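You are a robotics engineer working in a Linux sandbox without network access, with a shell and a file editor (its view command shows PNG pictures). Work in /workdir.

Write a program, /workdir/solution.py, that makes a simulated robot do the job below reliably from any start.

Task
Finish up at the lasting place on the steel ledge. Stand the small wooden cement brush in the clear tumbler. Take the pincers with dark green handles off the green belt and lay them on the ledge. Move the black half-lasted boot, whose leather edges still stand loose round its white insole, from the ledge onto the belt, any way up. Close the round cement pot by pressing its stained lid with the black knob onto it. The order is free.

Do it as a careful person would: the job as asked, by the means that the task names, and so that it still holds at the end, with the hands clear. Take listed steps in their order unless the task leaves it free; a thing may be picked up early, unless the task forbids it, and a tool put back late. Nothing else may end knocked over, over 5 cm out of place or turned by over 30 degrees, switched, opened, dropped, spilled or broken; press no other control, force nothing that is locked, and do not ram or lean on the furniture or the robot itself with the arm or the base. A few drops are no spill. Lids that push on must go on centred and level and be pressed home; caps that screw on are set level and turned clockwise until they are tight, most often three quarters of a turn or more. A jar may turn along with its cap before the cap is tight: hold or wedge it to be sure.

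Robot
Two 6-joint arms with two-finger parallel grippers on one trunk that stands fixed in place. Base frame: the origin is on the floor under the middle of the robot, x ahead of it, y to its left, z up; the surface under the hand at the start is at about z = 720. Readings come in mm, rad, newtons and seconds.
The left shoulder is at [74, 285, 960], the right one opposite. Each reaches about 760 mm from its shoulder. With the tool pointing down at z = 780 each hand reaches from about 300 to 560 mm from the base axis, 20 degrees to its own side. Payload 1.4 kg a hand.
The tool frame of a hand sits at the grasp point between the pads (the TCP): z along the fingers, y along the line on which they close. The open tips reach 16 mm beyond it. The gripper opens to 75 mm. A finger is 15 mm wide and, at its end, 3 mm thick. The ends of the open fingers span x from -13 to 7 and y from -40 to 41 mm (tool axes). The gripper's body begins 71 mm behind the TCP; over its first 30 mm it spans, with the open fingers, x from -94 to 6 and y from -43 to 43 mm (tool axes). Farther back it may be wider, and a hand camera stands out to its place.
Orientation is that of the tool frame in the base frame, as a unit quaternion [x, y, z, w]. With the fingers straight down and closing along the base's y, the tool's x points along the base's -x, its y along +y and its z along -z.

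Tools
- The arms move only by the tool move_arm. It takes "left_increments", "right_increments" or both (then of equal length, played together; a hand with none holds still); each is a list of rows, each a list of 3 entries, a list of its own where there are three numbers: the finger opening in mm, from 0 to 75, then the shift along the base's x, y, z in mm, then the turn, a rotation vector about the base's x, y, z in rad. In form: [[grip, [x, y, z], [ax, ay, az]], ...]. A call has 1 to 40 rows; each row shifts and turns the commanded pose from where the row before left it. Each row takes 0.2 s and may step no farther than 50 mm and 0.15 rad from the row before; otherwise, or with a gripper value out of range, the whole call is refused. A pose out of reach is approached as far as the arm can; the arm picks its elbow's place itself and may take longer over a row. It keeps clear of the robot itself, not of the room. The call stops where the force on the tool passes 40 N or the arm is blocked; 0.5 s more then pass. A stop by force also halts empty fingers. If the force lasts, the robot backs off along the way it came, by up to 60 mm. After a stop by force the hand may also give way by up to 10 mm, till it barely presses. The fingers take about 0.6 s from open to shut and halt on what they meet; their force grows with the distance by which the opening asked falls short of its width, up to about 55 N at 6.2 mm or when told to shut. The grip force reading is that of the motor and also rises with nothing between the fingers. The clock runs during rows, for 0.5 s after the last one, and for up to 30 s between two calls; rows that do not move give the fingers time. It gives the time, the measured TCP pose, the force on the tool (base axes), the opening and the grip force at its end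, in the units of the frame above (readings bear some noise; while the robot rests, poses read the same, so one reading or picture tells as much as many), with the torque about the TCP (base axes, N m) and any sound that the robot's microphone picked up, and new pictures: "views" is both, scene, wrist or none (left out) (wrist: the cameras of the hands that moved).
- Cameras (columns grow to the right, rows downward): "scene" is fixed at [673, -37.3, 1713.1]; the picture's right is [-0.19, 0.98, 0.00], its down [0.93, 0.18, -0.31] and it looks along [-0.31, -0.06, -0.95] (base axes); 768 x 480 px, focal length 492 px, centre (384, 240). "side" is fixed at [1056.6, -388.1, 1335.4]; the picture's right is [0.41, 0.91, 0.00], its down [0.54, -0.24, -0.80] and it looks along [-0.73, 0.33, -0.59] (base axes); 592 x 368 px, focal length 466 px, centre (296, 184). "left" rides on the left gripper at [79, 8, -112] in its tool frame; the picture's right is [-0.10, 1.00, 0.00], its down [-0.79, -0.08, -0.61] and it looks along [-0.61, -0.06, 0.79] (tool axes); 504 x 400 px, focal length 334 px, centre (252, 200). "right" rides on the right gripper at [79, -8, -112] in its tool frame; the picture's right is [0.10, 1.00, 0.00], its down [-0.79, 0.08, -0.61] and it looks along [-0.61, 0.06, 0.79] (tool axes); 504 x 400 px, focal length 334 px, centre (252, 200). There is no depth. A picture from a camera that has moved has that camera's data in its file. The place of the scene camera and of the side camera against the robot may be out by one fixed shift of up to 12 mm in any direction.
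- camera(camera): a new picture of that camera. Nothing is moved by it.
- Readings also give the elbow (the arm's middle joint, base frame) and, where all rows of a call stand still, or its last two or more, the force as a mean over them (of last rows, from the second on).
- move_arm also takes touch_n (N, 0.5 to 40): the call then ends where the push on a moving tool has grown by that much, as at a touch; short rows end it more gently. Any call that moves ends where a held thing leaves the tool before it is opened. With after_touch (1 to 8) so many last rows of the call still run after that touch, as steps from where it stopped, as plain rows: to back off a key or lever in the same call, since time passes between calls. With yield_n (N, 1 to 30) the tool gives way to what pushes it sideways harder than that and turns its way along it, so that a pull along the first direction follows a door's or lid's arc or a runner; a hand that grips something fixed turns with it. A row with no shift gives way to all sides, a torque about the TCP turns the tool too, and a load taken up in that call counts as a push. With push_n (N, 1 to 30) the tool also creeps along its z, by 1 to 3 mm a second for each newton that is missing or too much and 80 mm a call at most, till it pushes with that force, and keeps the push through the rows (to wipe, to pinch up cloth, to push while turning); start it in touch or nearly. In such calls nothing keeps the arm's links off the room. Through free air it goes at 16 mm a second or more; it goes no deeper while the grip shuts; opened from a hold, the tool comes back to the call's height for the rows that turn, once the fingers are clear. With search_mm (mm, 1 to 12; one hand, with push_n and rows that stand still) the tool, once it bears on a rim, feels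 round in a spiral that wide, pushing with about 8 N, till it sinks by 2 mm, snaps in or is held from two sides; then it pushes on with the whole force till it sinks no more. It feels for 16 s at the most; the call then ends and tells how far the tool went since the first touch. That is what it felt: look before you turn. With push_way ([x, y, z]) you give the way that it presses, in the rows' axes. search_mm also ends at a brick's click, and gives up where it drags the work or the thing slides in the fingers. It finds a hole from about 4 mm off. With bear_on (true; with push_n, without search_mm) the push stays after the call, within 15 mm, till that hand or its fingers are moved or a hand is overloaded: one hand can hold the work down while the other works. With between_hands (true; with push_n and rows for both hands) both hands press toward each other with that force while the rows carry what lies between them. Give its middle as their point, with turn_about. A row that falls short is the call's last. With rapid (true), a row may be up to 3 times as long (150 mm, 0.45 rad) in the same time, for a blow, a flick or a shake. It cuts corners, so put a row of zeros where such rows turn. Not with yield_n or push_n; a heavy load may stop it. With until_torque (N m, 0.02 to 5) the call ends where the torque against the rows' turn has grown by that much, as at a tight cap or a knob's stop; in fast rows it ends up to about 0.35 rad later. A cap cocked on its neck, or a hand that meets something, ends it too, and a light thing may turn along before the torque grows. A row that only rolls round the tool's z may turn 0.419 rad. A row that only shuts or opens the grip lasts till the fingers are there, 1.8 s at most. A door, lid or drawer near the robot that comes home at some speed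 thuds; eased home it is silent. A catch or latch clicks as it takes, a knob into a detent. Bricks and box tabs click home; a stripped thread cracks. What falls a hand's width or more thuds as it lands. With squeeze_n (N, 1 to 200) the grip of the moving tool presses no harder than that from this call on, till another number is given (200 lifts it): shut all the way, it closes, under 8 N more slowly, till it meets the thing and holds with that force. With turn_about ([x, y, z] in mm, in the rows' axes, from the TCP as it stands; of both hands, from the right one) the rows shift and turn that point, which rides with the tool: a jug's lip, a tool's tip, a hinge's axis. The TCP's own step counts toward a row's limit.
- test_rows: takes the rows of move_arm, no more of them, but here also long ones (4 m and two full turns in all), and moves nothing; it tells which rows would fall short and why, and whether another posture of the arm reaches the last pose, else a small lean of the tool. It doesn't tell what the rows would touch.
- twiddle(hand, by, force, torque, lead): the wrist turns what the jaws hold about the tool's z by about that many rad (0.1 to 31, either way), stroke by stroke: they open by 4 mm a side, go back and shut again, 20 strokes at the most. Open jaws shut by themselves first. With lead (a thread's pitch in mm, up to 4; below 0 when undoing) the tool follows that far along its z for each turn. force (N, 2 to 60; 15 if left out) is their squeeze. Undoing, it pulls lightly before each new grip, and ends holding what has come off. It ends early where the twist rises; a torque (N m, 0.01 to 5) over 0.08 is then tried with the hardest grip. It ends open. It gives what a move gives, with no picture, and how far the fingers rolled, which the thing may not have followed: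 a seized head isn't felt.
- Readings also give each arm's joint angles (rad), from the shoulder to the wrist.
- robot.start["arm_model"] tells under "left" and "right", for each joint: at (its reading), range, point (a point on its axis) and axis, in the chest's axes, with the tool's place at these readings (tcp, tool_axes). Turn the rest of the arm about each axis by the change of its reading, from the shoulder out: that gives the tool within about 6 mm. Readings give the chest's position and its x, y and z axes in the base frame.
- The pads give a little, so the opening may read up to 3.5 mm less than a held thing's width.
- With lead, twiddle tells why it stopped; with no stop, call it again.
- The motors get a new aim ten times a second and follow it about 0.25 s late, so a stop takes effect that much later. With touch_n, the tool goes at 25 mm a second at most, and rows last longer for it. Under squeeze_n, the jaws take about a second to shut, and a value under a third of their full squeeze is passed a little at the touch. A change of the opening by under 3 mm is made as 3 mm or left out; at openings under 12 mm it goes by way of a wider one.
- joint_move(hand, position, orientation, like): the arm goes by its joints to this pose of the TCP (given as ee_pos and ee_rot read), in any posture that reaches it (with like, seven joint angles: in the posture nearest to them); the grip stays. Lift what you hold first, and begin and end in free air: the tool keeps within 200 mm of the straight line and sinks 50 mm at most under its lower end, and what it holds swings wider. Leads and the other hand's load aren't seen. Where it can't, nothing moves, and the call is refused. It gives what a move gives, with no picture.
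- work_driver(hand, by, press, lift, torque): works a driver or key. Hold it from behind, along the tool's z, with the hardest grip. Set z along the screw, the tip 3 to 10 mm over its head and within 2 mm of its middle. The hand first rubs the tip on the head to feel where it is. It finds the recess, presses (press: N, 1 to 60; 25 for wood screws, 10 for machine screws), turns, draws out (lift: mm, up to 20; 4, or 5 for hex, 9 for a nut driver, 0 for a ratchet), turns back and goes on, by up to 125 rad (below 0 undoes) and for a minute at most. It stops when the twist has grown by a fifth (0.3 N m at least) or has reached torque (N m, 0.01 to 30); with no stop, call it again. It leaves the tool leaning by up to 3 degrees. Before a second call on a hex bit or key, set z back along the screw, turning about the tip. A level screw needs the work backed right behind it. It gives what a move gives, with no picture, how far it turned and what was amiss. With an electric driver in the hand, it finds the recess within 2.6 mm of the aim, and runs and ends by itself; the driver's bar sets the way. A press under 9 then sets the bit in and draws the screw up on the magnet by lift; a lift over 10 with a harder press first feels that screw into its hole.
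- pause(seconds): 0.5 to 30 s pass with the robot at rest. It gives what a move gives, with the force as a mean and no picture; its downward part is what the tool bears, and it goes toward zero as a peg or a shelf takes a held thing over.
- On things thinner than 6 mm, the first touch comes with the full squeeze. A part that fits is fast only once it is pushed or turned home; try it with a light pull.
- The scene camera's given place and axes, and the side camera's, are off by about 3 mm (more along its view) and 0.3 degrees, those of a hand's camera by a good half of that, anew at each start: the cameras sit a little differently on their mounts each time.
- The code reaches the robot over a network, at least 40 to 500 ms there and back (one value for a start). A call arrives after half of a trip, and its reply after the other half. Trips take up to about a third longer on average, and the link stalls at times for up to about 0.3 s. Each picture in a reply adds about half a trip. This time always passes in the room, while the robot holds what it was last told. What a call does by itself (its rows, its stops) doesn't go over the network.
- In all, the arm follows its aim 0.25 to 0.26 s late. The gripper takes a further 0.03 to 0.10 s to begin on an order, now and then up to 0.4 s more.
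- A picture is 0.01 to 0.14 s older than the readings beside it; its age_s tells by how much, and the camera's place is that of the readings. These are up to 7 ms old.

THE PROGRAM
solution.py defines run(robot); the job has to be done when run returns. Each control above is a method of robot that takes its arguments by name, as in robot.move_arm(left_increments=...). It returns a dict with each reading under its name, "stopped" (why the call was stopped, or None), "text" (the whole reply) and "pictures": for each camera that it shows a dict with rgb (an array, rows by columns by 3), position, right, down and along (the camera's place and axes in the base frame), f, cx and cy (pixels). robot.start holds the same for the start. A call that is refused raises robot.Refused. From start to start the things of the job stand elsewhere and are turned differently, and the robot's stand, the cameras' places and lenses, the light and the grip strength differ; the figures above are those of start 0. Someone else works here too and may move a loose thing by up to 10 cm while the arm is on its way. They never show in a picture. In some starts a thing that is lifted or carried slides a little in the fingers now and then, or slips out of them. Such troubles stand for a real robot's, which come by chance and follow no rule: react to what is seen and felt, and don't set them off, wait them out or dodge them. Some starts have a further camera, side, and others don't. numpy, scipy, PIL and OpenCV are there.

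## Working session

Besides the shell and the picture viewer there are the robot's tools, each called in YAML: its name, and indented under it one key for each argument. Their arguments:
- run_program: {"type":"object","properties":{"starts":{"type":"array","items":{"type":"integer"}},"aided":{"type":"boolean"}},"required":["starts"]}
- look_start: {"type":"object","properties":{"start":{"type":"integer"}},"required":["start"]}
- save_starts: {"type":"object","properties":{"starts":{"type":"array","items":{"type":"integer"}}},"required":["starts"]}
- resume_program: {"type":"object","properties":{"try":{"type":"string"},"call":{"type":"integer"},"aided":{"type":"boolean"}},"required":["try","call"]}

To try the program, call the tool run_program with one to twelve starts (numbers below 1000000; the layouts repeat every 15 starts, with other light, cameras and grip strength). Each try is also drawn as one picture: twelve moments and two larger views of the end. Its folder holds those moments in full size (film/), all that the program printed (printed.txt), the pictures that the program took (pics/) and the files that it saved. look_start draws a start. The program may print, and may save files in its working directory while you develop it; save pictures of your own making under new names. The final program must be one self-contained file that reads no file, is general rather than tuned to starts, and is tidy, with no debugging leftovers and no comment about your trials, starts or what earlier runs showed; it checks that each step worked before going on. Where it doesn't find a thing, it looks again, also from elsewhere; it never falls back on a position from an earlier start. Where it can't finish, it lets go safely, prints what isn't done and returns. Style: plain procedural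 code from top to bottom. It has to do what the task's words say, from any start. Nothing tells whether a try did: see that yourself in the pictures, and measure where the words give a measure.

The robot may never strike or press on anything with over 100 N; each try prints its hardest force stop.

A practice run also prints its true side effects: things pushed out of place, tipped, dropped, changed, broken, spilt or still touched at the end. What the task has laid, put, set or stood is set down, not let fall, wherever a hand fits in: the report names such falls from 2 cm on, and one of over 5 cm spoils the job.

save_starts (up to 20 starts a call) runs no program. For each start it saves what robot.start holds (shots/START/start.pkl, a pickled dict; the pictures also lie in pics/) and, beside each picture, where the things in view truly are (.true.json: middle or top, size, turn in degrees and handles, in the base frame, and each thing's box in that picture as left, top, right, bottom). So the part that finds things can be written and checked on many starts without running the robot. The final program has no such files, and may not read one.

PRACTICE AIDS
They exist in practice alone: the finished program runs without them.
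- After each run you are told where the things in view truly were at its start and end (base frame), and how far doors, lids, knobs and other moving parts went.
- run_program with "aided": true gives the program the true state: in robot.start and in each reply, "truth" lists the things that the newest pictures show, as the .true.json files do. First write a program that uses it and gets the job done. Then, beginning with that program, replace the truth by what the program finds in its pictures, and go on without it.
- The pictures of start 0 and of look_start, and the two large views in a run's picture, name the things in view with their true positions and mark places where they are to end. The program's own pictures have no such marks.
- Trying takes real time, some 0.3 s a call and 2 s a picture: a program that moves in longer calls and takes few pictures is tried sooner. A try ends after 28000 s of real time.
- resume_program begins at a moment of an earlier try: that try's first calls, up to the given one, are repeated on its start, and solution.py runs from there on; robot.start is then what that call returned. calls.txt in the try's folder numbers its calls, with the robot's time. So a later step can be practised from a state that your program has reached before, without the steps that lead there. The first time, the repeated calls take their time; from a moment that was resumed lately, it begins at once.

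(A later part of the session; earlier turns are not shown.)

```bash
cd /workdir; cat > /tmp/a.py <<'E'
import json,pickle,numpy as np
from PIL import Image
for s in range(20):
    S=pickle.load(open(f'shots/{s}/start.pkl','rb'))
    print('==',s,list(S['pictures']),S['left_ee_pos'],S['right_ee_pos'],S['chest position'],S['pictures']['scene']['position'],S['pictures']['scene']['along'],S['pictures']['scene']['f'],S['pictures']['left']['f'])
    T={}
    for c in S['pictures']:
        for t in json.load(open(f'shots/{s}/pics/000_{c}.true.json'))['things']: T[t['name']]=t
    for n in sorted(T):
        t=T[n]
        if 'margin' in n: continue
        print('   ',n,{k:v for k,v in t.items() if k not in('name','box','moves','axis','shut_open')})
ims=[pickle.load(open(f'shots/{s}/start.pkl','rb'))['pictures']['scene']['rgb'] for s in range(20)]
for k in range(5):
    a=ims[4*k:4*k+4]
    Image.fromarray(np.vstack([np.hstack(a[:2]),np.hstack(a[2:])])).save(f'/tmp/m{k}.png')
E
python3 /tmp/a.py
```

```text
== 0 ['scene', 'right', 'left', 'side'] [273.2, 22.9, 939.6] [309.0, -244.8, 989.7] [0.0, 0.0, 960.2] [ 673.   -37.3 1713.1] [-0.3081 -0.0594 -0.9495] 491.5 333.7
    cement brush {'centre': [457.0, -310.0, 720.0], 'size': [19.0, 9.0, 170.0], 'yaw': 0.0, 'tilt': 90, 'foot_top_z': [716.0, 725.0]}
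    cement pot {'centre': [279.0, -411.0, 751.0], 'size': [84.0, 84.0, 62.0], 'yaw': -172.0, 'tilt': 0, 'foot_top_z': [720.0, 782.0]}
    cement pot lid {'centre': [510.0, -400.0, 733.0], 'size': [92.0, 92.0, 35.0], 'yaw': 0.0, 'tilt': 0, 'foot_top_z': [716.0, 751.0]}
    green pincer handle {'centre': [609.0, -109.0, 724.0], 'handles': [[650.0, -88.0, 723.0]], 'pivot': [545.0, -140.0, 725.0], 'now': 12.9}
    half-lasted boot {'centre': [330.0, -181.0, 755.0], 'size': [248.0, 91.0, 154.0], 'yaw': -89.0, 'tilt': 95, 'foot_top_z': [693.0, 818.0]}
    lasted boot {'centre': [516.0, 116.0, 749.0], 'size': [226.0, 83.0, 126.0], 'yaw': 84.0, 'tilt': 96, 'foot_top_z': [693.0, 805.0]}
    lasting pincers {'centre': [604.0, -134.0, 724.0], 'size': [217.0, 62.0, 18.0], 'yaw': -177.0, 'tilt': 1, 'foot_top_z': [713.0, 735.0]}
    steel ledge {'top': [307.0, 350.0, 720.0], 'size': [200.0, 1700.0], 'yaw': 0.0}
    tea glass {'top': [245.0, 147.0, 732.0], 'size': [49.0, 49.0], 'yaw': -98.0}
    tumbler {'centre': [245.0, 147.0, 766.0], 'size': [80.0, 78.0, 92.0], 'yaw': -98.0, 'tilt': 0, 'foot_top_z': [720.0, 812.0]}
== 1 ['scene', 'right', 'left', 'side'] [274.2, 8.9, 969.8] [297.9, -291.5, 938.0] [-0.1, -0.0, 959.9] [ 440.4 -292.3 2071. ] [-0.0449  0.1694 -0.9845] 640.3 333.7
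    cement brush {'centre': [457.0, -310.0, 720.0], 'size': [19.0, 9.0, 170.0], 'yaw': 0.0, 'tilt': 90, 'foot_top_z': [716.0, 725.0]}
    cement pot {'centre': [360.0, -407.0, 751.0], 'size': [84.0, 84.0, 62.0], 'yaw': 108.0, 'tilt': 0, 'foot_top_z': [720.0, 782.0]}
    cement pot lid {'centre': [510.0, -400.0, 733.0], 'size': [92.0, 92.0, 35.0], 'yaw': 0.0, 'tilt': 0, 'foot_top_z': [716.0, 751.0]}
    green pincer handle {'centre': [567.0, -135.0, 724.0], 'handles': [[521.0, -136.0, 723.0]], 'pivot': [638.0, -134.0, 725.0], 'now': 12.9}
    half-lasted boot {'centre': [330.0, -181.0, 755.0], 'size': [248.0, 91.0, 154.0], 'yaw': -89.0, 'tilt': 95, 'foot_top_z': [693.0, 818.0]}
    lasted boot {'centre': [516.0, 116.0, 749.0], 'size': [226.0, 83.0, 126.0], 'yaw': 84.0, 'tilt': 96, 'foot_top_z': [693.0, 805.0]}
    lasting pincers {'centre': [583.0, -114.0, 724.0], 'size': [217.0, 62.0, 18.0], 'yaw': -22.0, 'tilt': 1, 'foot_top_z': [713.0, 735.0]}
    steel ledge {'top': [307.0, 350.0, 720.0], 'size': [200.0, 1700.0], 'yaw': 0.0}
    tumbler {'centre': [232.0, 25.0, 766.0], 'size': [80.0, 78.0, 92.0], 'yaw': 0.0, 'tilt': 0, 'foot_top_z': [720.0, 812.0]}
== 2 ['scene', 'right', 'left', 'side'] [273.4, 20.1, 975.4] [307.5, -288.2, 938.0] [-0.0, -0.2, 959.8] [ 613.9 -345.5 1713.9] [-0.2224  0.2559 -0.9408] 594.0 333.7
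    cement brush {'centre': [457.0, -310.0, 720.0], 'size': [19.0, 9.0, 170.0], 'yaw': 0.0, 'tilt': 90, 'foot_top_z': [716.0, 725.0]}
    cement pot {'centre': [292.0, -403.0, 751.0], 'size': [84.0, 84.0, 62.0], 'yaw': -164.0, 'tilt': 0, 'foot_top_z': [720.0, 782.0]}
    cement pot lid {'centre': [510.0, -400.0, 733.0], 'size': [92.0, 92.0, 35.0], 'yaw': 0.0, 'tilt': 0, 'foot_top_z': [716.0, 751.0]}
    green belt {'top': [690.0, 150.0, 716.0], 'size': [500.0, 1200.0], 'yaw': 0.0}
    half-lasted boot {'centre': [330.0, -181.0, 755.0], 'size': [248.0, 91.0, 154.0], 'yaw': -89.0, 'tilt': 95, 'foot_top_z': [693.0, 818.0]}
    lasted boot {'centre': [516.0, 116.0, 749.0], 'size': [226.0, 83.0, 126.0], 'yaw': 84.0, 'tilt': 96, 'foot_top_z': [693.0, 805.0]}
    lasting pincers {'centre': [691.0, -161.0, 724.0], 'size': [217.0, 62.0, 18.0], 'yaw': -145.0, 'tilt': 1, 'foot_top_z': [713.0, 735.0]}
    steel ledge {'top': [307.0, 350.0, 720.0], 'size': [200.0, 1700.0], 'yaw': 0.0}
    tea glass {'top': [351.0, 8.0, 732.0], 'size': [49.0, 49.0], 'yaw': -12.0}
    tumbler {'centre': [351.0, 8.0, 766.0], 'size': [80.0, 78.0, 92.0], 'yaw': -12.0, 'tilt': 0, 'foot_top_z': [720.0, 812.0]}
== 3 ['scene', 'right', 'left', 'side'] [267.5, 46.2, 988.3] [297.2, -291.7, 960.1] [0.0, -0.1, 960.2] [ 580.8 -295.7 2043.8] [-0.1236  0.1871 -0.9745] 659.4 333.7
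    cement brush {'centre': [457.0, -310.0, 720.0], 'size': [19.0, 9.0, 170.0], 'yaw': 0.0, 'tilt': 90, 'foot_top_z': [716.0, 725.0]}
    cement pot {'centre': [330.0, -379.0, 751.0], 'size': [84.0, 84.0, 62.0], 'yaw': -102.0, 'tilt': 0, 'foot_top_z': [720.0, 782.0]}
    cement pot lid {'centre': [510.0, -400.0, 733.0], 'size': [92.0, 92.0, 35.0], 'yaw': 0.0, 'tilt': 0, 'foot_top_z': [716.0, 751.0]}
    green pincer handle {'centre': [626.0, -208.0, 724.0], 'handles': [[657.0, -241.0, 723.0]], 'pivot': [577.0, -156.0, 725.0], 'now': 12.9}
    half-lasted boot {'centre': [330.0, -181.0, 755.0], 'size': [248.0, 91.0, 154.0], 'yaw': -89.0, 'tilt': 95, 'foot_top_z': [693.0, 818.0]}
    lasted boot {'centre': [516.0, 116.0, 749.0], 'size': [226.0, 83.0, 126.0], 'yaw': 84.0, 'tilt': 96, 'foot_top_z': [693.0, 805.0]}
    lasting pincers {'centre': [600.0, -210.0, 724.0], 'size': [217.0, 62.0, 18.0], 'yaw': 110.0, 'tilt': 1, 'foot_top_z': [713.0, 735.0]}
    steel ledge {'top': [307.0, 350.0, 720.0], 'size': [200.0, 1700.0], 'yaw': 0.0}
    tea glass {'top': [233.0, 29.0, 732.0], 'size': [49.0, 49.0], 'yaw': 1.0}
    tumbler {'centre': [233.0, 29.0, 766.0], 'size': [80.0, 78.0, 92.0], 'yaw': 1.0, 'tilt': 0, 'foot_top_z': [720.0, 812.0]}
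== 4 ['scene', 'right', 'left', 'side'] [272.9, 19.8, 939.5] [321.8, -303.9, 1010.9] [0.1, 0.2, 960.0] [ 613.4 -205.1 1758.1] [-0.2419  0.0302 -0.9698] 551.6 333.7
    cement brush {'centre': [507.0, -360.0, 720.0], 'size': [19.0, 9.0, 170.0], 'yaw': 0.0, 'tilt': 90, 'foot_top_z': [716.0, 725.0]}
    cement pot {'centre': [388.0, -521.0, 751.0], 'size': [84.0, 84.0, 62.0], 'yaw': 164.0, 'tilt': 0, 'foot_top_z': [720.0, 782.0]}
    cement pot lid {'centre': [560.0, -450.0, 733.0], 'size': [92.0, 92.0, 35.0], 'yaw': 0.0, 'tilt': 0, 'foot_top_z': [716.0, 751.0]}
    green pincer handle {'centre': [597.0, -210.0, 724.0], 'handles': [[596.0, -164.0, 723.0]], 'pivot': [600.0, -281.0, 725.0], 'now': 12.9}
    half-lasted boot {'centre': [380.0, -231.0, 755.0], 'size': [248.0, 91.0, 154.0], 'yaw': -89.0, 'tilt': 95, 'foot_top_z': [693.0, 818.0]}
    lasted boot {'centre': [566.0, 66.0, 749.0], 'size': [226.0, 83.0, 126.0], 'yaw': 84.0, 'tilt': 96, 'foot_top_z': [693.0, 805.0]}
    lasting pincers {'centre': [618.0, -225.0, 724.0], 'size': [217.0, 62.0, 18.0], 'yaw': -111.0, 'tilt': 1, 'foot_top_z': [713.0, 735.0]}
    steel ledge {'top': [357.0, 300.0, 720.0], 'size': [200.0, 1700.0], 'yaw': 0.0}
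    tea glass {'top': [389.0, 45.0, 732.0], 'size': [49.0, 49.0], 'yaw': -138.0}
    tumbler {'centre': [389.0, 45.0, 766.0], 'size': [80.0, 78.0, 92.0], 'yaw': -138.0, 'tilt': 0, 'foot_top_z': [720.0, 812.0]}
== 5 ['scene', 'right', 'left', 'side'] [267.7, 45.8, 939.1] [408.7, -320.3, 938.3] [-0.1, -0.2, 960.0] [ 306.1   34.7 1751.2] [ 0.1147 -0.0643 -0.9913] 618.3 333.7
    cement brush {'centre': [507.0, -260.0, 720.0], 'size': [19.0, 9.0, 170.0], 'yaw': 0.0, 'tilt': 90, 'foot_top_z': [716.0, 725.0]}
    cement pot {'centre': [352.0, -341.0, 751.0], 'size': [84.0, 84.0, 62.0], 'yaw': -95.0, 'tilt': 0, 'foot_top_z': [720.0, 782.0]}
    cement pot lid {'centre': [560.0, -350.0, 733.0], 'size': [92.0, 92.0, 35.0], 'yaw': 0.0, 'tilt': 0, 'foot_top_z': [716.0, 751.0]}
    green pincer handle {'centre': [559.0, -128.0, 724.0], 'handles': [[535.0, -90.0, 723.0]], 'pivot': [597.0, -189.0, 725.0], 'now': 12.9}
    half-lasted boot {'centre': [380.0, -131.0, 755.0], 'size': [248.0, 91.0, 154.0], 'yaw': -89.0, 'tilt': 95, 'foot_top_z': [693.0, 818.0]}
    lasted boot {'centre': [566.0, 166.0, 749.0], 'size': [226.0, 83.0, 126.0], 'yaw': 84.0, 'tilt': 96, 'foot_top_z': [693.0, 805.0]}
    lasting pincers {'centre': [585.0, -131.0, 724.0], 'size': [217.0, 62.0, 18.0], 'yaw': -81.0, 'tilt': 1, 'foot_top_z': [713.0, 735.0]}
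    start button {'centre': [601.0, -667.0, 788.0], 'handles': [[601.0, -667.0, 794.0]], 'now': -0.0}
    steel ledge {'top': [357.0, 400.0, 720.0], 'size': [200.0, 1700.0], 'yaw': 0.0}
    tea glass {'top': [410.0, 115.0, 732.0], 'size': [49.0, 49.0], 'yaw': -100.0}
    tumbler {'centre': [410.0, 115.0, 766.0], 'size': [80.0, 78.0, 92.0], 'yaw': -100.0, 'tilt': 0, 'foot_top_z': [720.0, 812.0]}
== 6 ['scene', 'right', 'left', 'side'] [270.0, 26.1, 939.0] [290.3, -267.6, 1026.4] [0.1, 0.1, 960.1] [ 534.6 -148.1 1733.8] [-0.164   0.0567 -0.9848] 551.8 333.7
    cement brush {'centre': [507.0, -310.0, 720.0], 'size': [19.0, 9.0, 170.0], 'yaw': 0.0, 'tilt': 90, 'foot_top_z': [716.0, 725.0]}
    cement pot {'centre': [353.0, -392.0, 751.0], 'size': [84.0, 84.0, 62.0], 'yaw': 99.0, 'tilt': 0, 'foot_top_z': [720.0, 782.0]}
    cement pot lid {'centre': [560.0, -400.0, 733.0], 'size': [92.0, 92.0, 35.0], 'yaw': 0.0, 'tilt': 0, 'foot_top_z': [716.0, 751.0]}
    half-lasted boot {'centre': [380.0, -181.0, 755.0], 'size': [248.0, 91.0, 154.0], 'yaw': -89.0, 'tilt': 95, 'foot_top_z': [693.0, 818.0]}
    lasted boot {'centre': [566.0, 116.0, 749.0], 'size': [226.0, 83.0, 126.0], 'yaw': 84.0, 'tilt': 96, 'foot_top_z': [693.0, 805.0]}
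    lasting pincers {'centre': [617.0, -220.0, 724.0], 'size': [217.0, 62.0, 18.0], 'yaw': 92.0, 'tilt': 1, 'foot_top_z': [713.0, 735.0]}
    steel ledge {'top': [357.0, 350.0, 720.0], 'size': [200.0, 1700.0], 'yaw': 0.0}
    tea glass {'top': [285.0, 201.0, 732.0], 'size': [49.0, 49.0], 'yaw': 166.0}
    tumbler {'centre': [285.0, 201.0, 766.0], 'size': [80.0, 78.0, 92.0], 'yaw': 166.0, 'tilt': 0, 'foot_top_z': [720.0, 812.0]}
== 7 ['scene', 'right', 'left', 'side'] [271.1, 1.3, 938.8] [291.0, -300.5, 1034.5] [0.2, 0.1, 960.1] [ 516.4 -298.8 1755.6] [-0.1648  0.161  -0.9731] 571.9 333.7
    cement brush {'centre': [457.0, -310.0, 720.0], 'size': [19.0, 9.0, 170.0], 'yaw': 0.0, 'tilt': 90, 'foot_top_z': [716.0, 725.0]}
    cement pot {'centre': [334.0, -503.0, 751.0], 'size': [84.0, 84.0, 62.0], 'yaw': 179.0, 'tilt': 0, 'foot_top_z': [720.0, 782.0]}
    cement pot lid {'centre': [510.0, -400.0, 733.0], 'size': [92.0, 92.0, 35.0], 'yaw': 0.0, 'tilt': 0, 'foot_top_z': [716.0, 751.0]}
    green pincer handle {'centre': [601.0, -85.0, 724.0], 'handles': [[646.0, -92.0, 723.0]], 'pivot': [531.0, -74.0, 725.0], 'now': 12.9}
    half-lasted boot {'centre': [330.0, -181.0, 755.0], 'size': [248.0, 91.0, 154.0], 'yaw': -89.0, 'tilt': 95, 'foot_top_z': [693.0, 818.0]}
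    lasted boot {'centre': [516.0, 116.0, 749.0], 'size': [226.0, 83.0, 126.0], 'yaw': 84.0, 'tilt': 96, 'foot_top_z': [693.0, 805.0]}
    lasting pincers {'centre': [582.0, -103.0, 724.0], 'size': [217.0, 62.0, 18.0], 'yaw': 148.0, 'tilt': 1, 'foot_top_z': [713.0, 735.0]}
    steel ledge {'top': [307.0, 350.0, 720.0], 'size': [200.0, 1700.0], 'yaw': 0.0}
    tea glass {'top': [361.0, 114.0, 732.0], 'size': [49.0, 49.0], 'yaw': 83.0}
    tumbler {'centre': [361.0, 114.0, 766.0], 'size': [80.0, 78.0, 92.0], 'yaw': 83.0, 'tilt': 0, 'foot_top_z': [720.0, 812.0]}
== 8 ['scene', 'right', 'left', 'side'] [268.9, 44.0, 939.4] [302.5, -252.0, 1008.5] [0.1, 0.0, 960.0] [ 475.3 -170.9 1782.5] [-0.1222  0.0378 -0.9918] 509.8 333.7
    cement brush {'centre': [457.0, -310.0, 720.0], 'size': [19.0, 9.0, 170.0], 'yaw': 0.0, 'tilt': 90, 'foot_top_z': [716.0, 725.0]}
    cement pot {'centre': [259.0, -432.0, 751.0], 'size': [84.0, 84.0, 62.0], 'yaw': -21.0, 'tilt': 0, 'foot_top_z': [720.0, 782.0]}
    cement pot lid {'centre': [510.0, -400.0, 733.0], 'size': [92.0, 92.0, 35.0], 'yaw': 0.0, 'tilt': 0, 'foot_top_z': [716.0, 751.0]}
    half-lasted boot {'centre': [330.0, -181.0, 755.0], 'size': [248.0, 91.0, 154.0], 'yaw': -89.0, 'tilt': 95, 'foot_top_z': [693.0, 818.0]}
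    lasted boot {'centre': [516.0, 116.0, 749.0], 'size': [226.0, 83.0, 126.0], 'yaw': 84.0, 'tilt': 96, 'foot_top_z': [693.0, 805.0]}
    lasting pincers {'centre': [648.0, -157.0, 724.0], 'size': [217.0, 62.0, 18.0], 'yaw': 166.0, 'tilt': 1, 'foot_top_z': [713.0, 735.0]}
    steel ledge {'top': [307.0, 350.0, 720.0], 'size': [200.0, 1700.0], 'yaw': 0.0}
    tea glass {'top': [259.0, 94.0, 732.0], 'size': [49.0, 49.0], 'yaw': -95.0}
    tumbler {'centre': [259.0, 94.0, 766.0], 'size': [80.0, 78.0, 92.0], 'yaw': -95.0, 'tilt': 0, 'foot_top_z': [720.0, 812.0]}
== 9 ['scene', 'right', 'left', 'side'] [269.2, 37.2, 938.9] [292.8, -263.4, 1023.9] [0.0, -0.1, 960.1] [ 601.6 -290.3 1710.1] [-0.2585  0.1989 -0.9453] 575.4 333.7
    cement brush {'centre': [457.0, -310.0, 720.0], 'size': [19.0, 9.0, 170.0], 'yaw': 0.0, 'tilt': 90, 'foot_top_z': [716.0, 725.0]}
    cement pot {'centre': [240.0, -410.0, 751.0], 'size': [84.0, 84.0, 62.0], 'yaw': -39.0, 'tilt': 0, 'foot_top_z': [720.0, 782.0]}
    cement pot lid {'centre': [510.0, -400.0, 733.0], 'size': [92.0, 92.0, 35.0], 'yaw': 0.0, 'tilt': 0, 'foot_top_z': [716.0, 751.0]}
    green pincer handle {'centre': [574.0, -147.0, 724.0], 'handles': [[531.0, -131.0, 723.0]], 'pivot': [640.0, -173.0, 725.0], 'now': 12.9}
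    half-lasted boot {'centre': [330.0, -181.0, 755.0], 'size': [248.0, 91.0, 154.0], 'yaw': -89.0, 'tilt': 95, 'foot_top_z': [693.0, 818.0]}
    lasted boot {'centre': [516.0, 116.0, 749.0], 'size': [226.0, 83.0, 126.0], 'yaw': 84.0, 'tilt': 96, 'foot_top_z': [693.0, 805.0]}
    lasting pincers {'centre': [596.0, -134.0, 724.0], 'size': [217.0, 62.0, 18.0], 'yaw': -44.0, 'tilt': 1, 'foot_top_z': [713.0, 735.0]}
    steel ledge {'top': [307.0, 350.0, 720.0], 'size': [200.0, 1700.0], 'yaw': 0.0}
    tea glass {'top': [304.0, 24.0, 732.0], 'size': [49.0, 49.0], 'yaw': 110.0}
    tumbler {'centre': [304.0, 24.0, 766.0], 'size': [80.0, 78.0, 92.0], 'yaw': 110.0, 'tilt': 0, 'foot_top_z': [720.0, 812.0]}
== 10 ['scene', 'right', 'left', 'side'] [271.3, -1.4, 963.6] [364.0, -383.3, 938.6] [-0.0, -0.1, 960.1] [ 573.7  107.3 2082.5] [-0.2098 -0.1249 -0.9697] 607.9 333.7
    belt direction switch {'centre': [564.0, -726.0, 792.0], 'handles': [[564.0, -726.0, 799.0]], 'pivot': [564.0, -726.0, 783.0], 'now': -40.0}
    cement brush {'centre': [407.0, -310.0, 720.0], 'size': [19.0, 9.0, 170.0], 'yaw': 0.0, 'tilt': 90, 'foot_top_z': [716.0, 725.0]}
    cement pot {'centre': [252.0, -406.0, 751.0], 'size': [84.0, 84.0, 62.0], 'yaw': 42.0, 'tilt': 0, 'foot_top_z': [720.0, 782.0]}
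    cement pot lid {'centre': [460.0, -400.0, 733.0], 'size': [92.0, 92.0, 35.0], 'yaw': 0.0, 'tilt': 0, 'foot_top_z': [716.0, 751.0]}
    green pincer handle {'centre': [546.0, -110.0, 724.0], 'handles': [[583.0, -83.0, 723.0]], 'pivot': [488.0, -151.0, 725.0], 'now': 12.9}
    half-lasted boot {'centre': [280.0, -181.0, 755.0], 'size': [248.0, 91.0, 154.0], 'yaw': -89.0, 'tilt': 95, 'foot_top_z': [693.0, 818.0]}
    lasted boot {'centre': [466.0, 116.0, 749.0], 'size': [226.0, 83.0, 126.0], 'yaw': 84.0, 'tilt': 96, 'foot_top_z': [693.0, 805.0]}
    lasting pincers {'centre': [545.0, -136.0, 724.0], 'size': [217.0, 62.0, 18.0], 'yaw': -168.0, 'tilt': 1, 'foot_top_z': [713.0, 735.0]}
    start button {'centre': [501.0, -717.0, 788.0], 'handles': [[501.0, -717.0, 794.0]], 'now': -0.0}
    steel ledge {'top': [257.0, 350.0, 720.0], 'size': [200.0, 1700.0], 'yaw': 0.0}
    tea glass {'top': [279.0, 20.0, 732.0], 'size': [49.0, 49.0], 'yaw': -143.0}
    tumbler {'centre': [279.0, 20.0, 766.0], 'size': [80.0, 78.0, 92.0], 'yaw': -143.0, 'tilt': 0, 'foot_top_z': [720.0, 812.0]}
== 11 ['scene', 'right', 'left', 'side'] [271.5, 9.6, 977.5] [384.9, -332.8, 936.1] [0.1, -0.2, 960.0] [ 472.9 -338.4 2091.3] [-0.0872  0.1463 -0.9854] 659.4 333.7
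    cement brush {'centre': [457.0, -360.0, 720.0], 'size': [19.0, 9.0, 170.0], 'yaw': 0.0, 'tilt': 90, 'foot_top_z': [716.0, 725.0]}
    cement pot {'centre': [296.0, -465.0, 751.0], 'size': [84.0, 84.0, 62.0], 'yaw': 103.0, 'tilt': 0, 'foot_top_z': [720.0, 782.0]}
    cement pot lid {'centre': [510.0, -450.0, 733.0], 'size': [92.0, 92.0, 35.0], 'yaw': 0.0, 'tilt': 0, 'foot_top_z': [716.0, 751.0]}
    green pincer handle {'centre': [609.0, -104.0, 724.0], 'handles': [[654.0, -95.0, 723.0]], 'pivot': [539.0, -118.0, 725.0], 'now': 12.9}
    half-lasted boot {'centre': [330.0, -231.0, 755.0], 'size': [248.0, 91.0, 154.0], 'yaw': -89.0, 'tilt': 95, 'foot_top_z': [693.0, 818.0]}
    lasted boot {'centre': [516.0, 66.0, 749.0], 'size': [226.0, 83.0, 126.0], 'yaw': 84.0, 'tilt': 96, 'foot_top_z': [693.0, 805.0]}
    lasting pincers {'centre': [597.0, -127.0, 724.0], 'size': [217.0, 62.0, 18.0], 'yaw': 168.0, 'tilt': 1, 'foot_top_z': [713.0, 735.0]}
    steel ledge {'top': [307.0, 300.0, 720.0], 'size': [200.0, 1700.0], 'yaw': 0.0}
    tea glass {'top': [328.0, 38.0, 732.0], 'size': [49.0, 49.0], 'yaw': -111.0}
    tumbler {'centre': [328.0, 38.0, 766.0], 'size': [80.0, 78.0, 92.0], 'yaw': -111.0, 'tilt': 0, 'foot_top_z': [720.0, 812.0]}
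== 12 ['scene', 'right', 'left', 'side'] [262.6, 69.2, 1004.4] [229.1, -502.0, 958.4] [0.0, -0.1, 960.1] [ 238.9  227.  2122.6] [ 0.1265 -0.2033 -0.9709] 609.0 333.7
    cement brush {'centre': [507.0, -260.0, 720.0], 'size': [19.0, 9.0, 170.0], 'yaw': 0.0, 'tilt': 90, 'foot_top_z': [716.0, 725.0]}
    cement pot {'centre': [296.0, -395.0, 751.0], 'size': [84.0, 84.0, 62.0], 'yaw': -103.0, 'tilt': 0, 'foot_top_z': [720.0, 782.0]}
    cement pot lid {'centre': [560.0, -350.0, 733.0], 'size': [92.0, 92.0, 35.0], 'yaw': 0.0, 'tilt': 0, 'foot_top_z': [716.0, 751.0]}
    half-lasted boot {'centre': [380.0, -131.0, 755.0], 'size': [248.0, 91.0, 154.0], 'yaw': -89.0, 'tilt': 95, 'foot_top_z': [693.0, 818.0]}
    lasted boot {'centre': [566.0, 166.0, 749.0], 'size': [226.0, 83.0, 126.0], 'yaw': 84.0, 'tilt': 96, 'foot_top_z': [693.0, 805.0]}
    lasting pincers {'centre': [602.0, -112.0, 724.0], 'size': [217.0, 62.0, 18.0], 'yaw': 101.0, 'tilt': 1, 'foot_top_z': [713.0, 735.0]}
    steel ledge {'top': [357.0, 400.0, 720.0], 'size': [200.0, 1700.0], 'yaw': 0.0}
    tea glass {'top': [315.0, 220.0, 732.0], 'size': [49.0, 49.0], 'yaw': 62.0}
    tumbler {'centre': [315.0, 220.0, 766.0], 'size': [80.0, 78.0, 92.0], 'yaw': 62.0, 'tilt': 0, 'foot_top_z': [720.0, 812.0]}
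== 13 ['scene', 'right', 'left', 'side'] [272.9, 17.6, 939.4] [288.7, -270.0, 1011.2] [-0.0, 0.0, 959.9] [ 701.9   57.2 1692. ] [-0.3015 -0.1821 -0.9359] 495.1 333.7
    cement brush {'centre': [457.0, -360.0, 720.0], 'size': [19.0, 9.0, 170.0], 'yaw': 0.0, 'tilt': 90, 'foot_top_z': [716.0, 725.0]}
    cement pot {'centre': [309.0, -444.0, 751.0], 'size': [84.0, 84.0, 62.0], 'yaw': -92.0, 'tilt': 0, 'foot_top_z': [720.0, 782.0]}
    cement pot lid {'centre': [510.0, -450.0, 733.0], 'size': [92.0, 92.0, 35.0], 'yaw': 0.0, 'tilt': 0, 'foot_top_z': [716.0, 751.0]}
    half-lasted boot {'centre': [330.0, -231.0, 755.0], 'size': [248.0, 91.0, 154.0], 'yaw': -89.0, 'tilt': 95, 'foot_top_z': [693.0, 818.0]}
    lasted boot {'centre': [516.0, 66.0, 749.0], 'size': [226.0, 83.0, 126.0], 'yaw': 84.0, 'tilt': 96, 'foot_top_z': [693.0, 805.0]}
    lasting pincers {'centre': [652.0, -115.0, 724.0], 'size': [217.0, 62.0, 18.0], 'yaw': 179.0, 'tilt': 1, 'foot_top_z': [713.0, 735.0]}
    steel ledge {'top': [307.0, 300.0, 720.0], 'size': [200.0, 1700.0], 'yaw': 0.0}
    tea glass {'top': [260.0, 109.0, 732.0], 'size': [49.0, 49.0], 'yaw': 24.0}
    tumbler {'centre': [260.0, 109.0, 766.0], 'size': [80.0, 78.0, 92.0], 'yaw': 24.0, 'tilt': 0, 'foot_top_z': [720.0, 812.0]}
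== 14 ['scene', 'right', 'left', 'side'] [272.1, -6.7, 940.3] [277.8, -281.7, 998.8] [0.0, 0.1, 959.9] [ 510.5 -169.  1756.8] [-0.1767  0.0108 -0.9842] 534.4 333.7
    cement brush {'centre': [457.0, -360.0, 720.0], 'size': [19.0, 9.0, 170.0], 'yaw': 0.0, 'tilt': 90, 'foot_top_z': [716.0, 725.0]}
    cement pot {'centre': [361.0, -495.0, 751.0], 'size': [84.0, 84.0, 62.0], 'yaw': -36.0, 'tilt': 0, 'foot_top_z': [720.0, 782.0]}
    cement pot lid {'centre': [510.0, -450.0, 733.0], 'size': [92.0, 92.0, 35.0], 'yaw': 0.0, 'tilt': 0, 'foot_top_z': [716.0, 751.0]}
    green pincer handle {'centre': [565.0, -140.0, 724.0], 'handles': [[610.0, -135.0, 723.0]], 'pivot': [494.0, -148.0, 725.0], 'now': 12.9}
    half-lasted boot {'centre': [330.0, -231.0, 755.0], 'size': [248.0, 91.0, 154.0], 'yaw': -89.0, 'tilt': 95, 'foot_top_z': [693.0, 818.0]}
    lasted boot {'centre': [516.0, 66.0, 749.0], 'size': [226.0, 83.0, 126.0], 'yaw': 84.0, 'tilt': 96, 'foot_top_z': [693.0, 805.0]}
    lasting pincers {'centre': [551.0, -162.0, 724.0], 'size': [217.0, 62.0, 18.0], 'yaw': 163.0, 'tilt': 1, 'foot_top_z': [713.0, 735.0]}
    steel ledge {'top': [307.0, 300.0, 720.0], 'size': [200.0, 1700.0], 'yaw': 0.0}
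    tea glass {'top': [365.0, 75.0, 732.0], 'size': [49.0, 49.0], 'yaw': 6.0}
    tumbler {'centre': [365.0, 75.0, 766.0], 'size': [80.0, 78.0, 92.0], 'yaw': 6.0, 'tilt': 0, 'foot_top_z': [720.0, 812.0]}
== 15 ['scene', 'right', 'left', 'side'] [273.9, 0.4, 966.1] [295.2, -261.3, 991.0] [0.2, 0.0, 960.1] [ 753.4  -75.5 2055.1] [-0.2966  0.0012 -0.955 ] 659.4 333.7
    cement brush {'centre': [457.0, -310.0, 720.0], 'size': [19.0, 9.0, 170.0], 'yaw': 0.0, 'tilt': 90, 'foot_top_z': [716.0, 725.0]}
    cement pot {'centre': [279.0, -411.0, 751.0], 'size': [84.0, 84.0, 62.0], 'yaw': -172.0, 'tilt': 0, 'foot_top_z': [720.0, 782.0]}
    cement pot lid {'centre': [510.0, -400.0, 733.0], 'size': [92.0, 92.0, 35.0], 'yaw': 0.0, 'tilt': 0, 'foot_top_z': [716.0, 751.0]}
    green pincer handle {'centre': [609.0, -109.0, 724.0], 'handles': [[650.0, -88.0, 723.0]], 'pivot': [545.0, -140.0, 725.0], 'now': 12.9}
    half-lasted boot {'centre': [330.0, -181.0, 755.0], 'size': [248.0, 91.0, 154.0], 'yaw': -89.0, 'tilt': 95, 'foot_top_z': [693.0, 818.0]}
    lasted boot {'centre': [516.0, 116.0, 749.0], 'size': [226.0, 83.0, 126.0], 'yaw': 84.0, 'tilt': 96, 'foot_top_z': [693.0, 805.0]}
    lasting pincers {'centre': [604.0, -134.0, 724.0], 'size': [217.0, 62.0, 18.0], 'yaw': -177.0, 'tilt': 1, 'foot_top_z': [713.0, 735.0]}
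    steel ledge {'top': [307.0, 350.0, 720.0], 'size': [200.0, 1700.0], 'yaw': 0.0}
    tea glass {'top': [245.0, 147.0, 732.0], 'size': [49.0, 49.0], 'yaw': -98.0}
    tumbler {'centre': [245.0, 147.0, 766.0], 'size': [80.0, 78.0, 92.0], 'yaw': -98.0, 'tilt': 0, 'foot_top_z': [720.0, 812.0]}
== 16 ['scene', 'right', 'left', 'side'] [273.2, 21.5, 939.3] [335.0, -308.0, 989.5] [0.1, 0.0, 960.0] [ 709.    59.5 1672.4] [-0.3378 -0.153  -0.9287] 456.8 333.7
    cement brush {'centre': [457.0, -310.0, 720.0], 'size': [19.0, 9.0, 170.0], 'yaw': 0.0, 'tilt': 90, 'foot_top_z': [716.0, 725.0]}
    cement pot {'centre': [360.0, -407.0, 751.0], 'size': [84.0, 84.0, 62.0], 'yaw': 108.0, 'tilt': 0, 'foot_top_z': [720.0, 782.0]}
    cement pot lid {'centre': [510.0, -400.0, 733.0], 'size': [92.0, 92.0, 35.0], 'yaw': 0.0, 'tilt': 0, 'foot_top_z': [716.0, 751.0]}
    green pincer handle {'centre': [567.0, -135.0, 724.0], 'handles': [[521.0, -136.0, 723.0]], 'pivot': [638.0, -134.0, 725.0], 'now': 12.9}
    half-lasted boot {'centre': [330.0, -181.0, 755.0], 'size': [248.0, 91.0, 154.0], 'yaw': -89.0, 'tilt': 95, 'foot_top_z': [693.0, 818.0]}
    lasted boot {'centre': [516.0, 116.0, 749.0], 'size': [226.0, 83.0, 126.0], 'yaw': 84.0, 'tilt': 96, 'foot_top_z': [693.0, 805.0]}
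    lasting pincers {'centre': [583.0, -114.0, 724.0], 'size': [217.0, 62.0, 18.0], 'yaw': -22.0, 'tilt': 1, 'foot_top_z': [713.0, 735.0]}
    steel ledge {'top': [307.0, 350.0, 720.0], 'size': [200.0, 1700.0], 'yaw': 0.0}
    tea glass {'top': [232.0, 25.0, 732.0], 'size': [49.0, 49.0], 'yaw': 0.0}
    tumbler {'centre': [232.0, 25.0, 766.0], 'size': [80.0, 78.0, 92.0], 'yaw': 0.0, 'tilt': 0, 'foot_top_z': [720.0, 812.0]}
== 17 ['scene', 'right', 'left', 'side'] [273.0, 29.4, 940.9] [297.7, -313.8, 1012.3] [-0.1, -0.1, 959.8] [ 851.1  -92.  2059.1] [-0.3296  0.0132 -0.944 ] 637.1 333.7
    cement brush {'centre': [457.0, -310.0, 720.0], 'size': [19.0, 9.0, 170.0], 'yaw': 0.0, 'tilt': 90, 'foot_top_z': [716.0, 725.0]}
    cement pot {'centre': [292.0, -403.0, 751.0], 'size': [84.0, 84.0, 62.0], 'yaw': -164.0, 'tilt': 0, 'foot_top_z': [720.0, 782.0]}
    cement pot lid {'centre': [510.0, -400.0, 733.0], 'size': [92.0, 92.0, 35.0], 'yaw': 0.0, 'tilt': 0, 'foot_top_z': [716.0, 751.0]}
    half-lasted boot {'centre': [330.0, -181.0, 755.0], 'size': [248.0, 91.0, 154.0], 'yaw': -89.0, 'tilt': 95, 'foot_top_z': [693.0, 818.0]}
    lasted boot {'centre': [516.0, 116.0, 749.0], 'size': [226.0, 83.0, 126.0], 'yaw': 84.0, 'tilt': 96, 'foot_top_z': [693.0, 805.0]}
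    lasting pincers {'centre': [691.0, -161.0, 724.0], 'size': [217.0, 62.0, 18.0], 'yaw': -145.0, 'tilt': 1, 'foot_top_z': [713.0, 735.0]}
    steel ledge {'top': [307.0, 350.0, 720.0], 'size': [200.0, 1700.0], 'yaw': 0.0}
    tea glass {'top': [351.0, 8.0, 732.0], 'size': [49.0, 49.0], 'yaw': -12.0}
    tumbler {'centre': [351.0, 8.0, 766.0], 'size': [80.0, 78.0, 92.0], 'yaw': -12.0, 'tilt': 0, 'foot_top_z': [720.0, 812.0]}
== 18 ['scene', 'right', 'left', 'side'] [271.5, 16.6, 938.7] [358.2, -372.5, 941.2] [-0.3, -0.1, 959.8] [ 128.5   96.  2055.2] [ 0.2092 -0.1363 -0.9683] 659.4 333.7
    cement brush {'centre': [457.0, -310.0, 720.0], 'size': [19.0, 9.0, 170.0], 'yaw': 0.0, 'tilt': 90, 'foot_top_z': [716.0, 725.0]}
    cement pot {'centre': [330.0, -379.0, 751.0], 'size': [84.0, 84.0, 62.0], 'yaw': -102.0, 'tilt': 0, 'foot_top_z': [720.0, 782.0]}
    cement pot lid {'centre': [510.0, -400.0, 733.0], 'size': [92.0, 92.0, 35.0], 'yaw': 0.0, 'tilt': 0, 'foot_top_z': [716.0, 751.0]}
    green pincer handle {'centre': [626.0, -208.0, 724.0], 'handles': [[657.0, -241.0, 723.0]], 'pivot': [577.0, -156.0, 725.0], 'now': 12.9}
    half-lasted boot {'centre': [330.0, -181.0, 755.0], 'size': [248.0, 91.0, 154.0], 'yaw': -89.0, 'tilt': 95, 'foot_top_z': [693.0, 818.0]}
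    lasted boot {'centre': [516.0, 116.0, 749.0], 'size': [226.0, 83.0, 126.0], 'yaw': 84.0, 'tilt': 96, 'foot_top_z': [693.0, 805.0]}
    lasting pincers {'centre': [600.0, -210.0, 724.0], 'size': [217.0, 62.0, 18.0], 'yaw': 110.0, 'tilt': 1, 'foot_top_z': [713.0, 735.0]}
    start button {'centre': [551.0, -717.0, 788.0], 'handles': [[551.0, -717.0, 794.0]], 'now': -0.0}
    steel ledge {'top': [307.0, 350.0, 720.0], 'size': [200.0, 1700.0], 'yaw': 0.0}
    tea glass {'top': [233.0, 29.0, 732.0], 'size': [49.0, 49.0], 'yaw': 1.0}
    tumbler {'centre': [233.0, 29.0, 766.0], 'size': [80.0, 78.0, 92.0], 'yaw': 1.0, 'tilt': 0, 'foot_top_z': [720.0, 812.0]}
== 19 ['scene', 'right', 'left', 'side'] [270.7, -25.6, 940.3] [183.2, -530.3, 992.0] [-0.0, -0.3, 960.2] [ 429.5   -2.3 1769.6] [-0.0474 -0.1622 -0.9856] 417.6 333.7
    cement brush {'centre': [507.0, -360.0, 720.0], 'size': [19.0, 9.0, 170.0], 'yaw': 0.0, 'tilt': 90, 'foot_top_z': [716.0, 725.0]}
    cement pot {'centre': [388.0, -521.0, 751.0], 'size': [84.0, 84.0, 62.0], 'yaw': 164.0, 'tilt': 0, 'foot_top_z': [720.0, 782.0]}
    green pincer handle {'centre': [597.0, -210.0, 724.0], 'handles': [[596.0, -164.0, 723.0]], 'pivot': [600.0, -281.0, 725.0], 'now': 12.9}
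    half-lasted boot {'centre': [380.0, -231.0, 755.0], 'size': [248.0, 91.0, 154.0], 'yaw': -89.0, 'tilt': 95, 'foot_top_z': [693.0, 818.0]}
    lasted boot {'centre': [566.0, 66.0, 749.0], 'size': [226.0, 83.0, 126.0], 'yaw': 84.0, 'tilt': 96, 'foot_top_z': [693.0, 805.0]}
    lasting pincers {'centre': [618.0, -225.0, 724.0], 'size': [217.0, 62.0, 18.0], 'yaw': -111.0, 'tilt': 1, 'foot_top_z': [713.0, 735.0]}
    steel ledge {'top': [357.0, 300.0, 720.0], 'size': [200.0, 1700.0], 'yaw': 0.0}
    tea glass {'top': [389.0, 45.0, 732.0], 'size': [49.0, 49.0], 'yaw': -138.0}
    tumbler {'centre': [389.0, 45.0, 766.0], 'size': [80.0, 78.0, 92.0], 'yaw': -138.0, 'tilt': 0, 'foot_top_z': [720.0, 812.0]}
```

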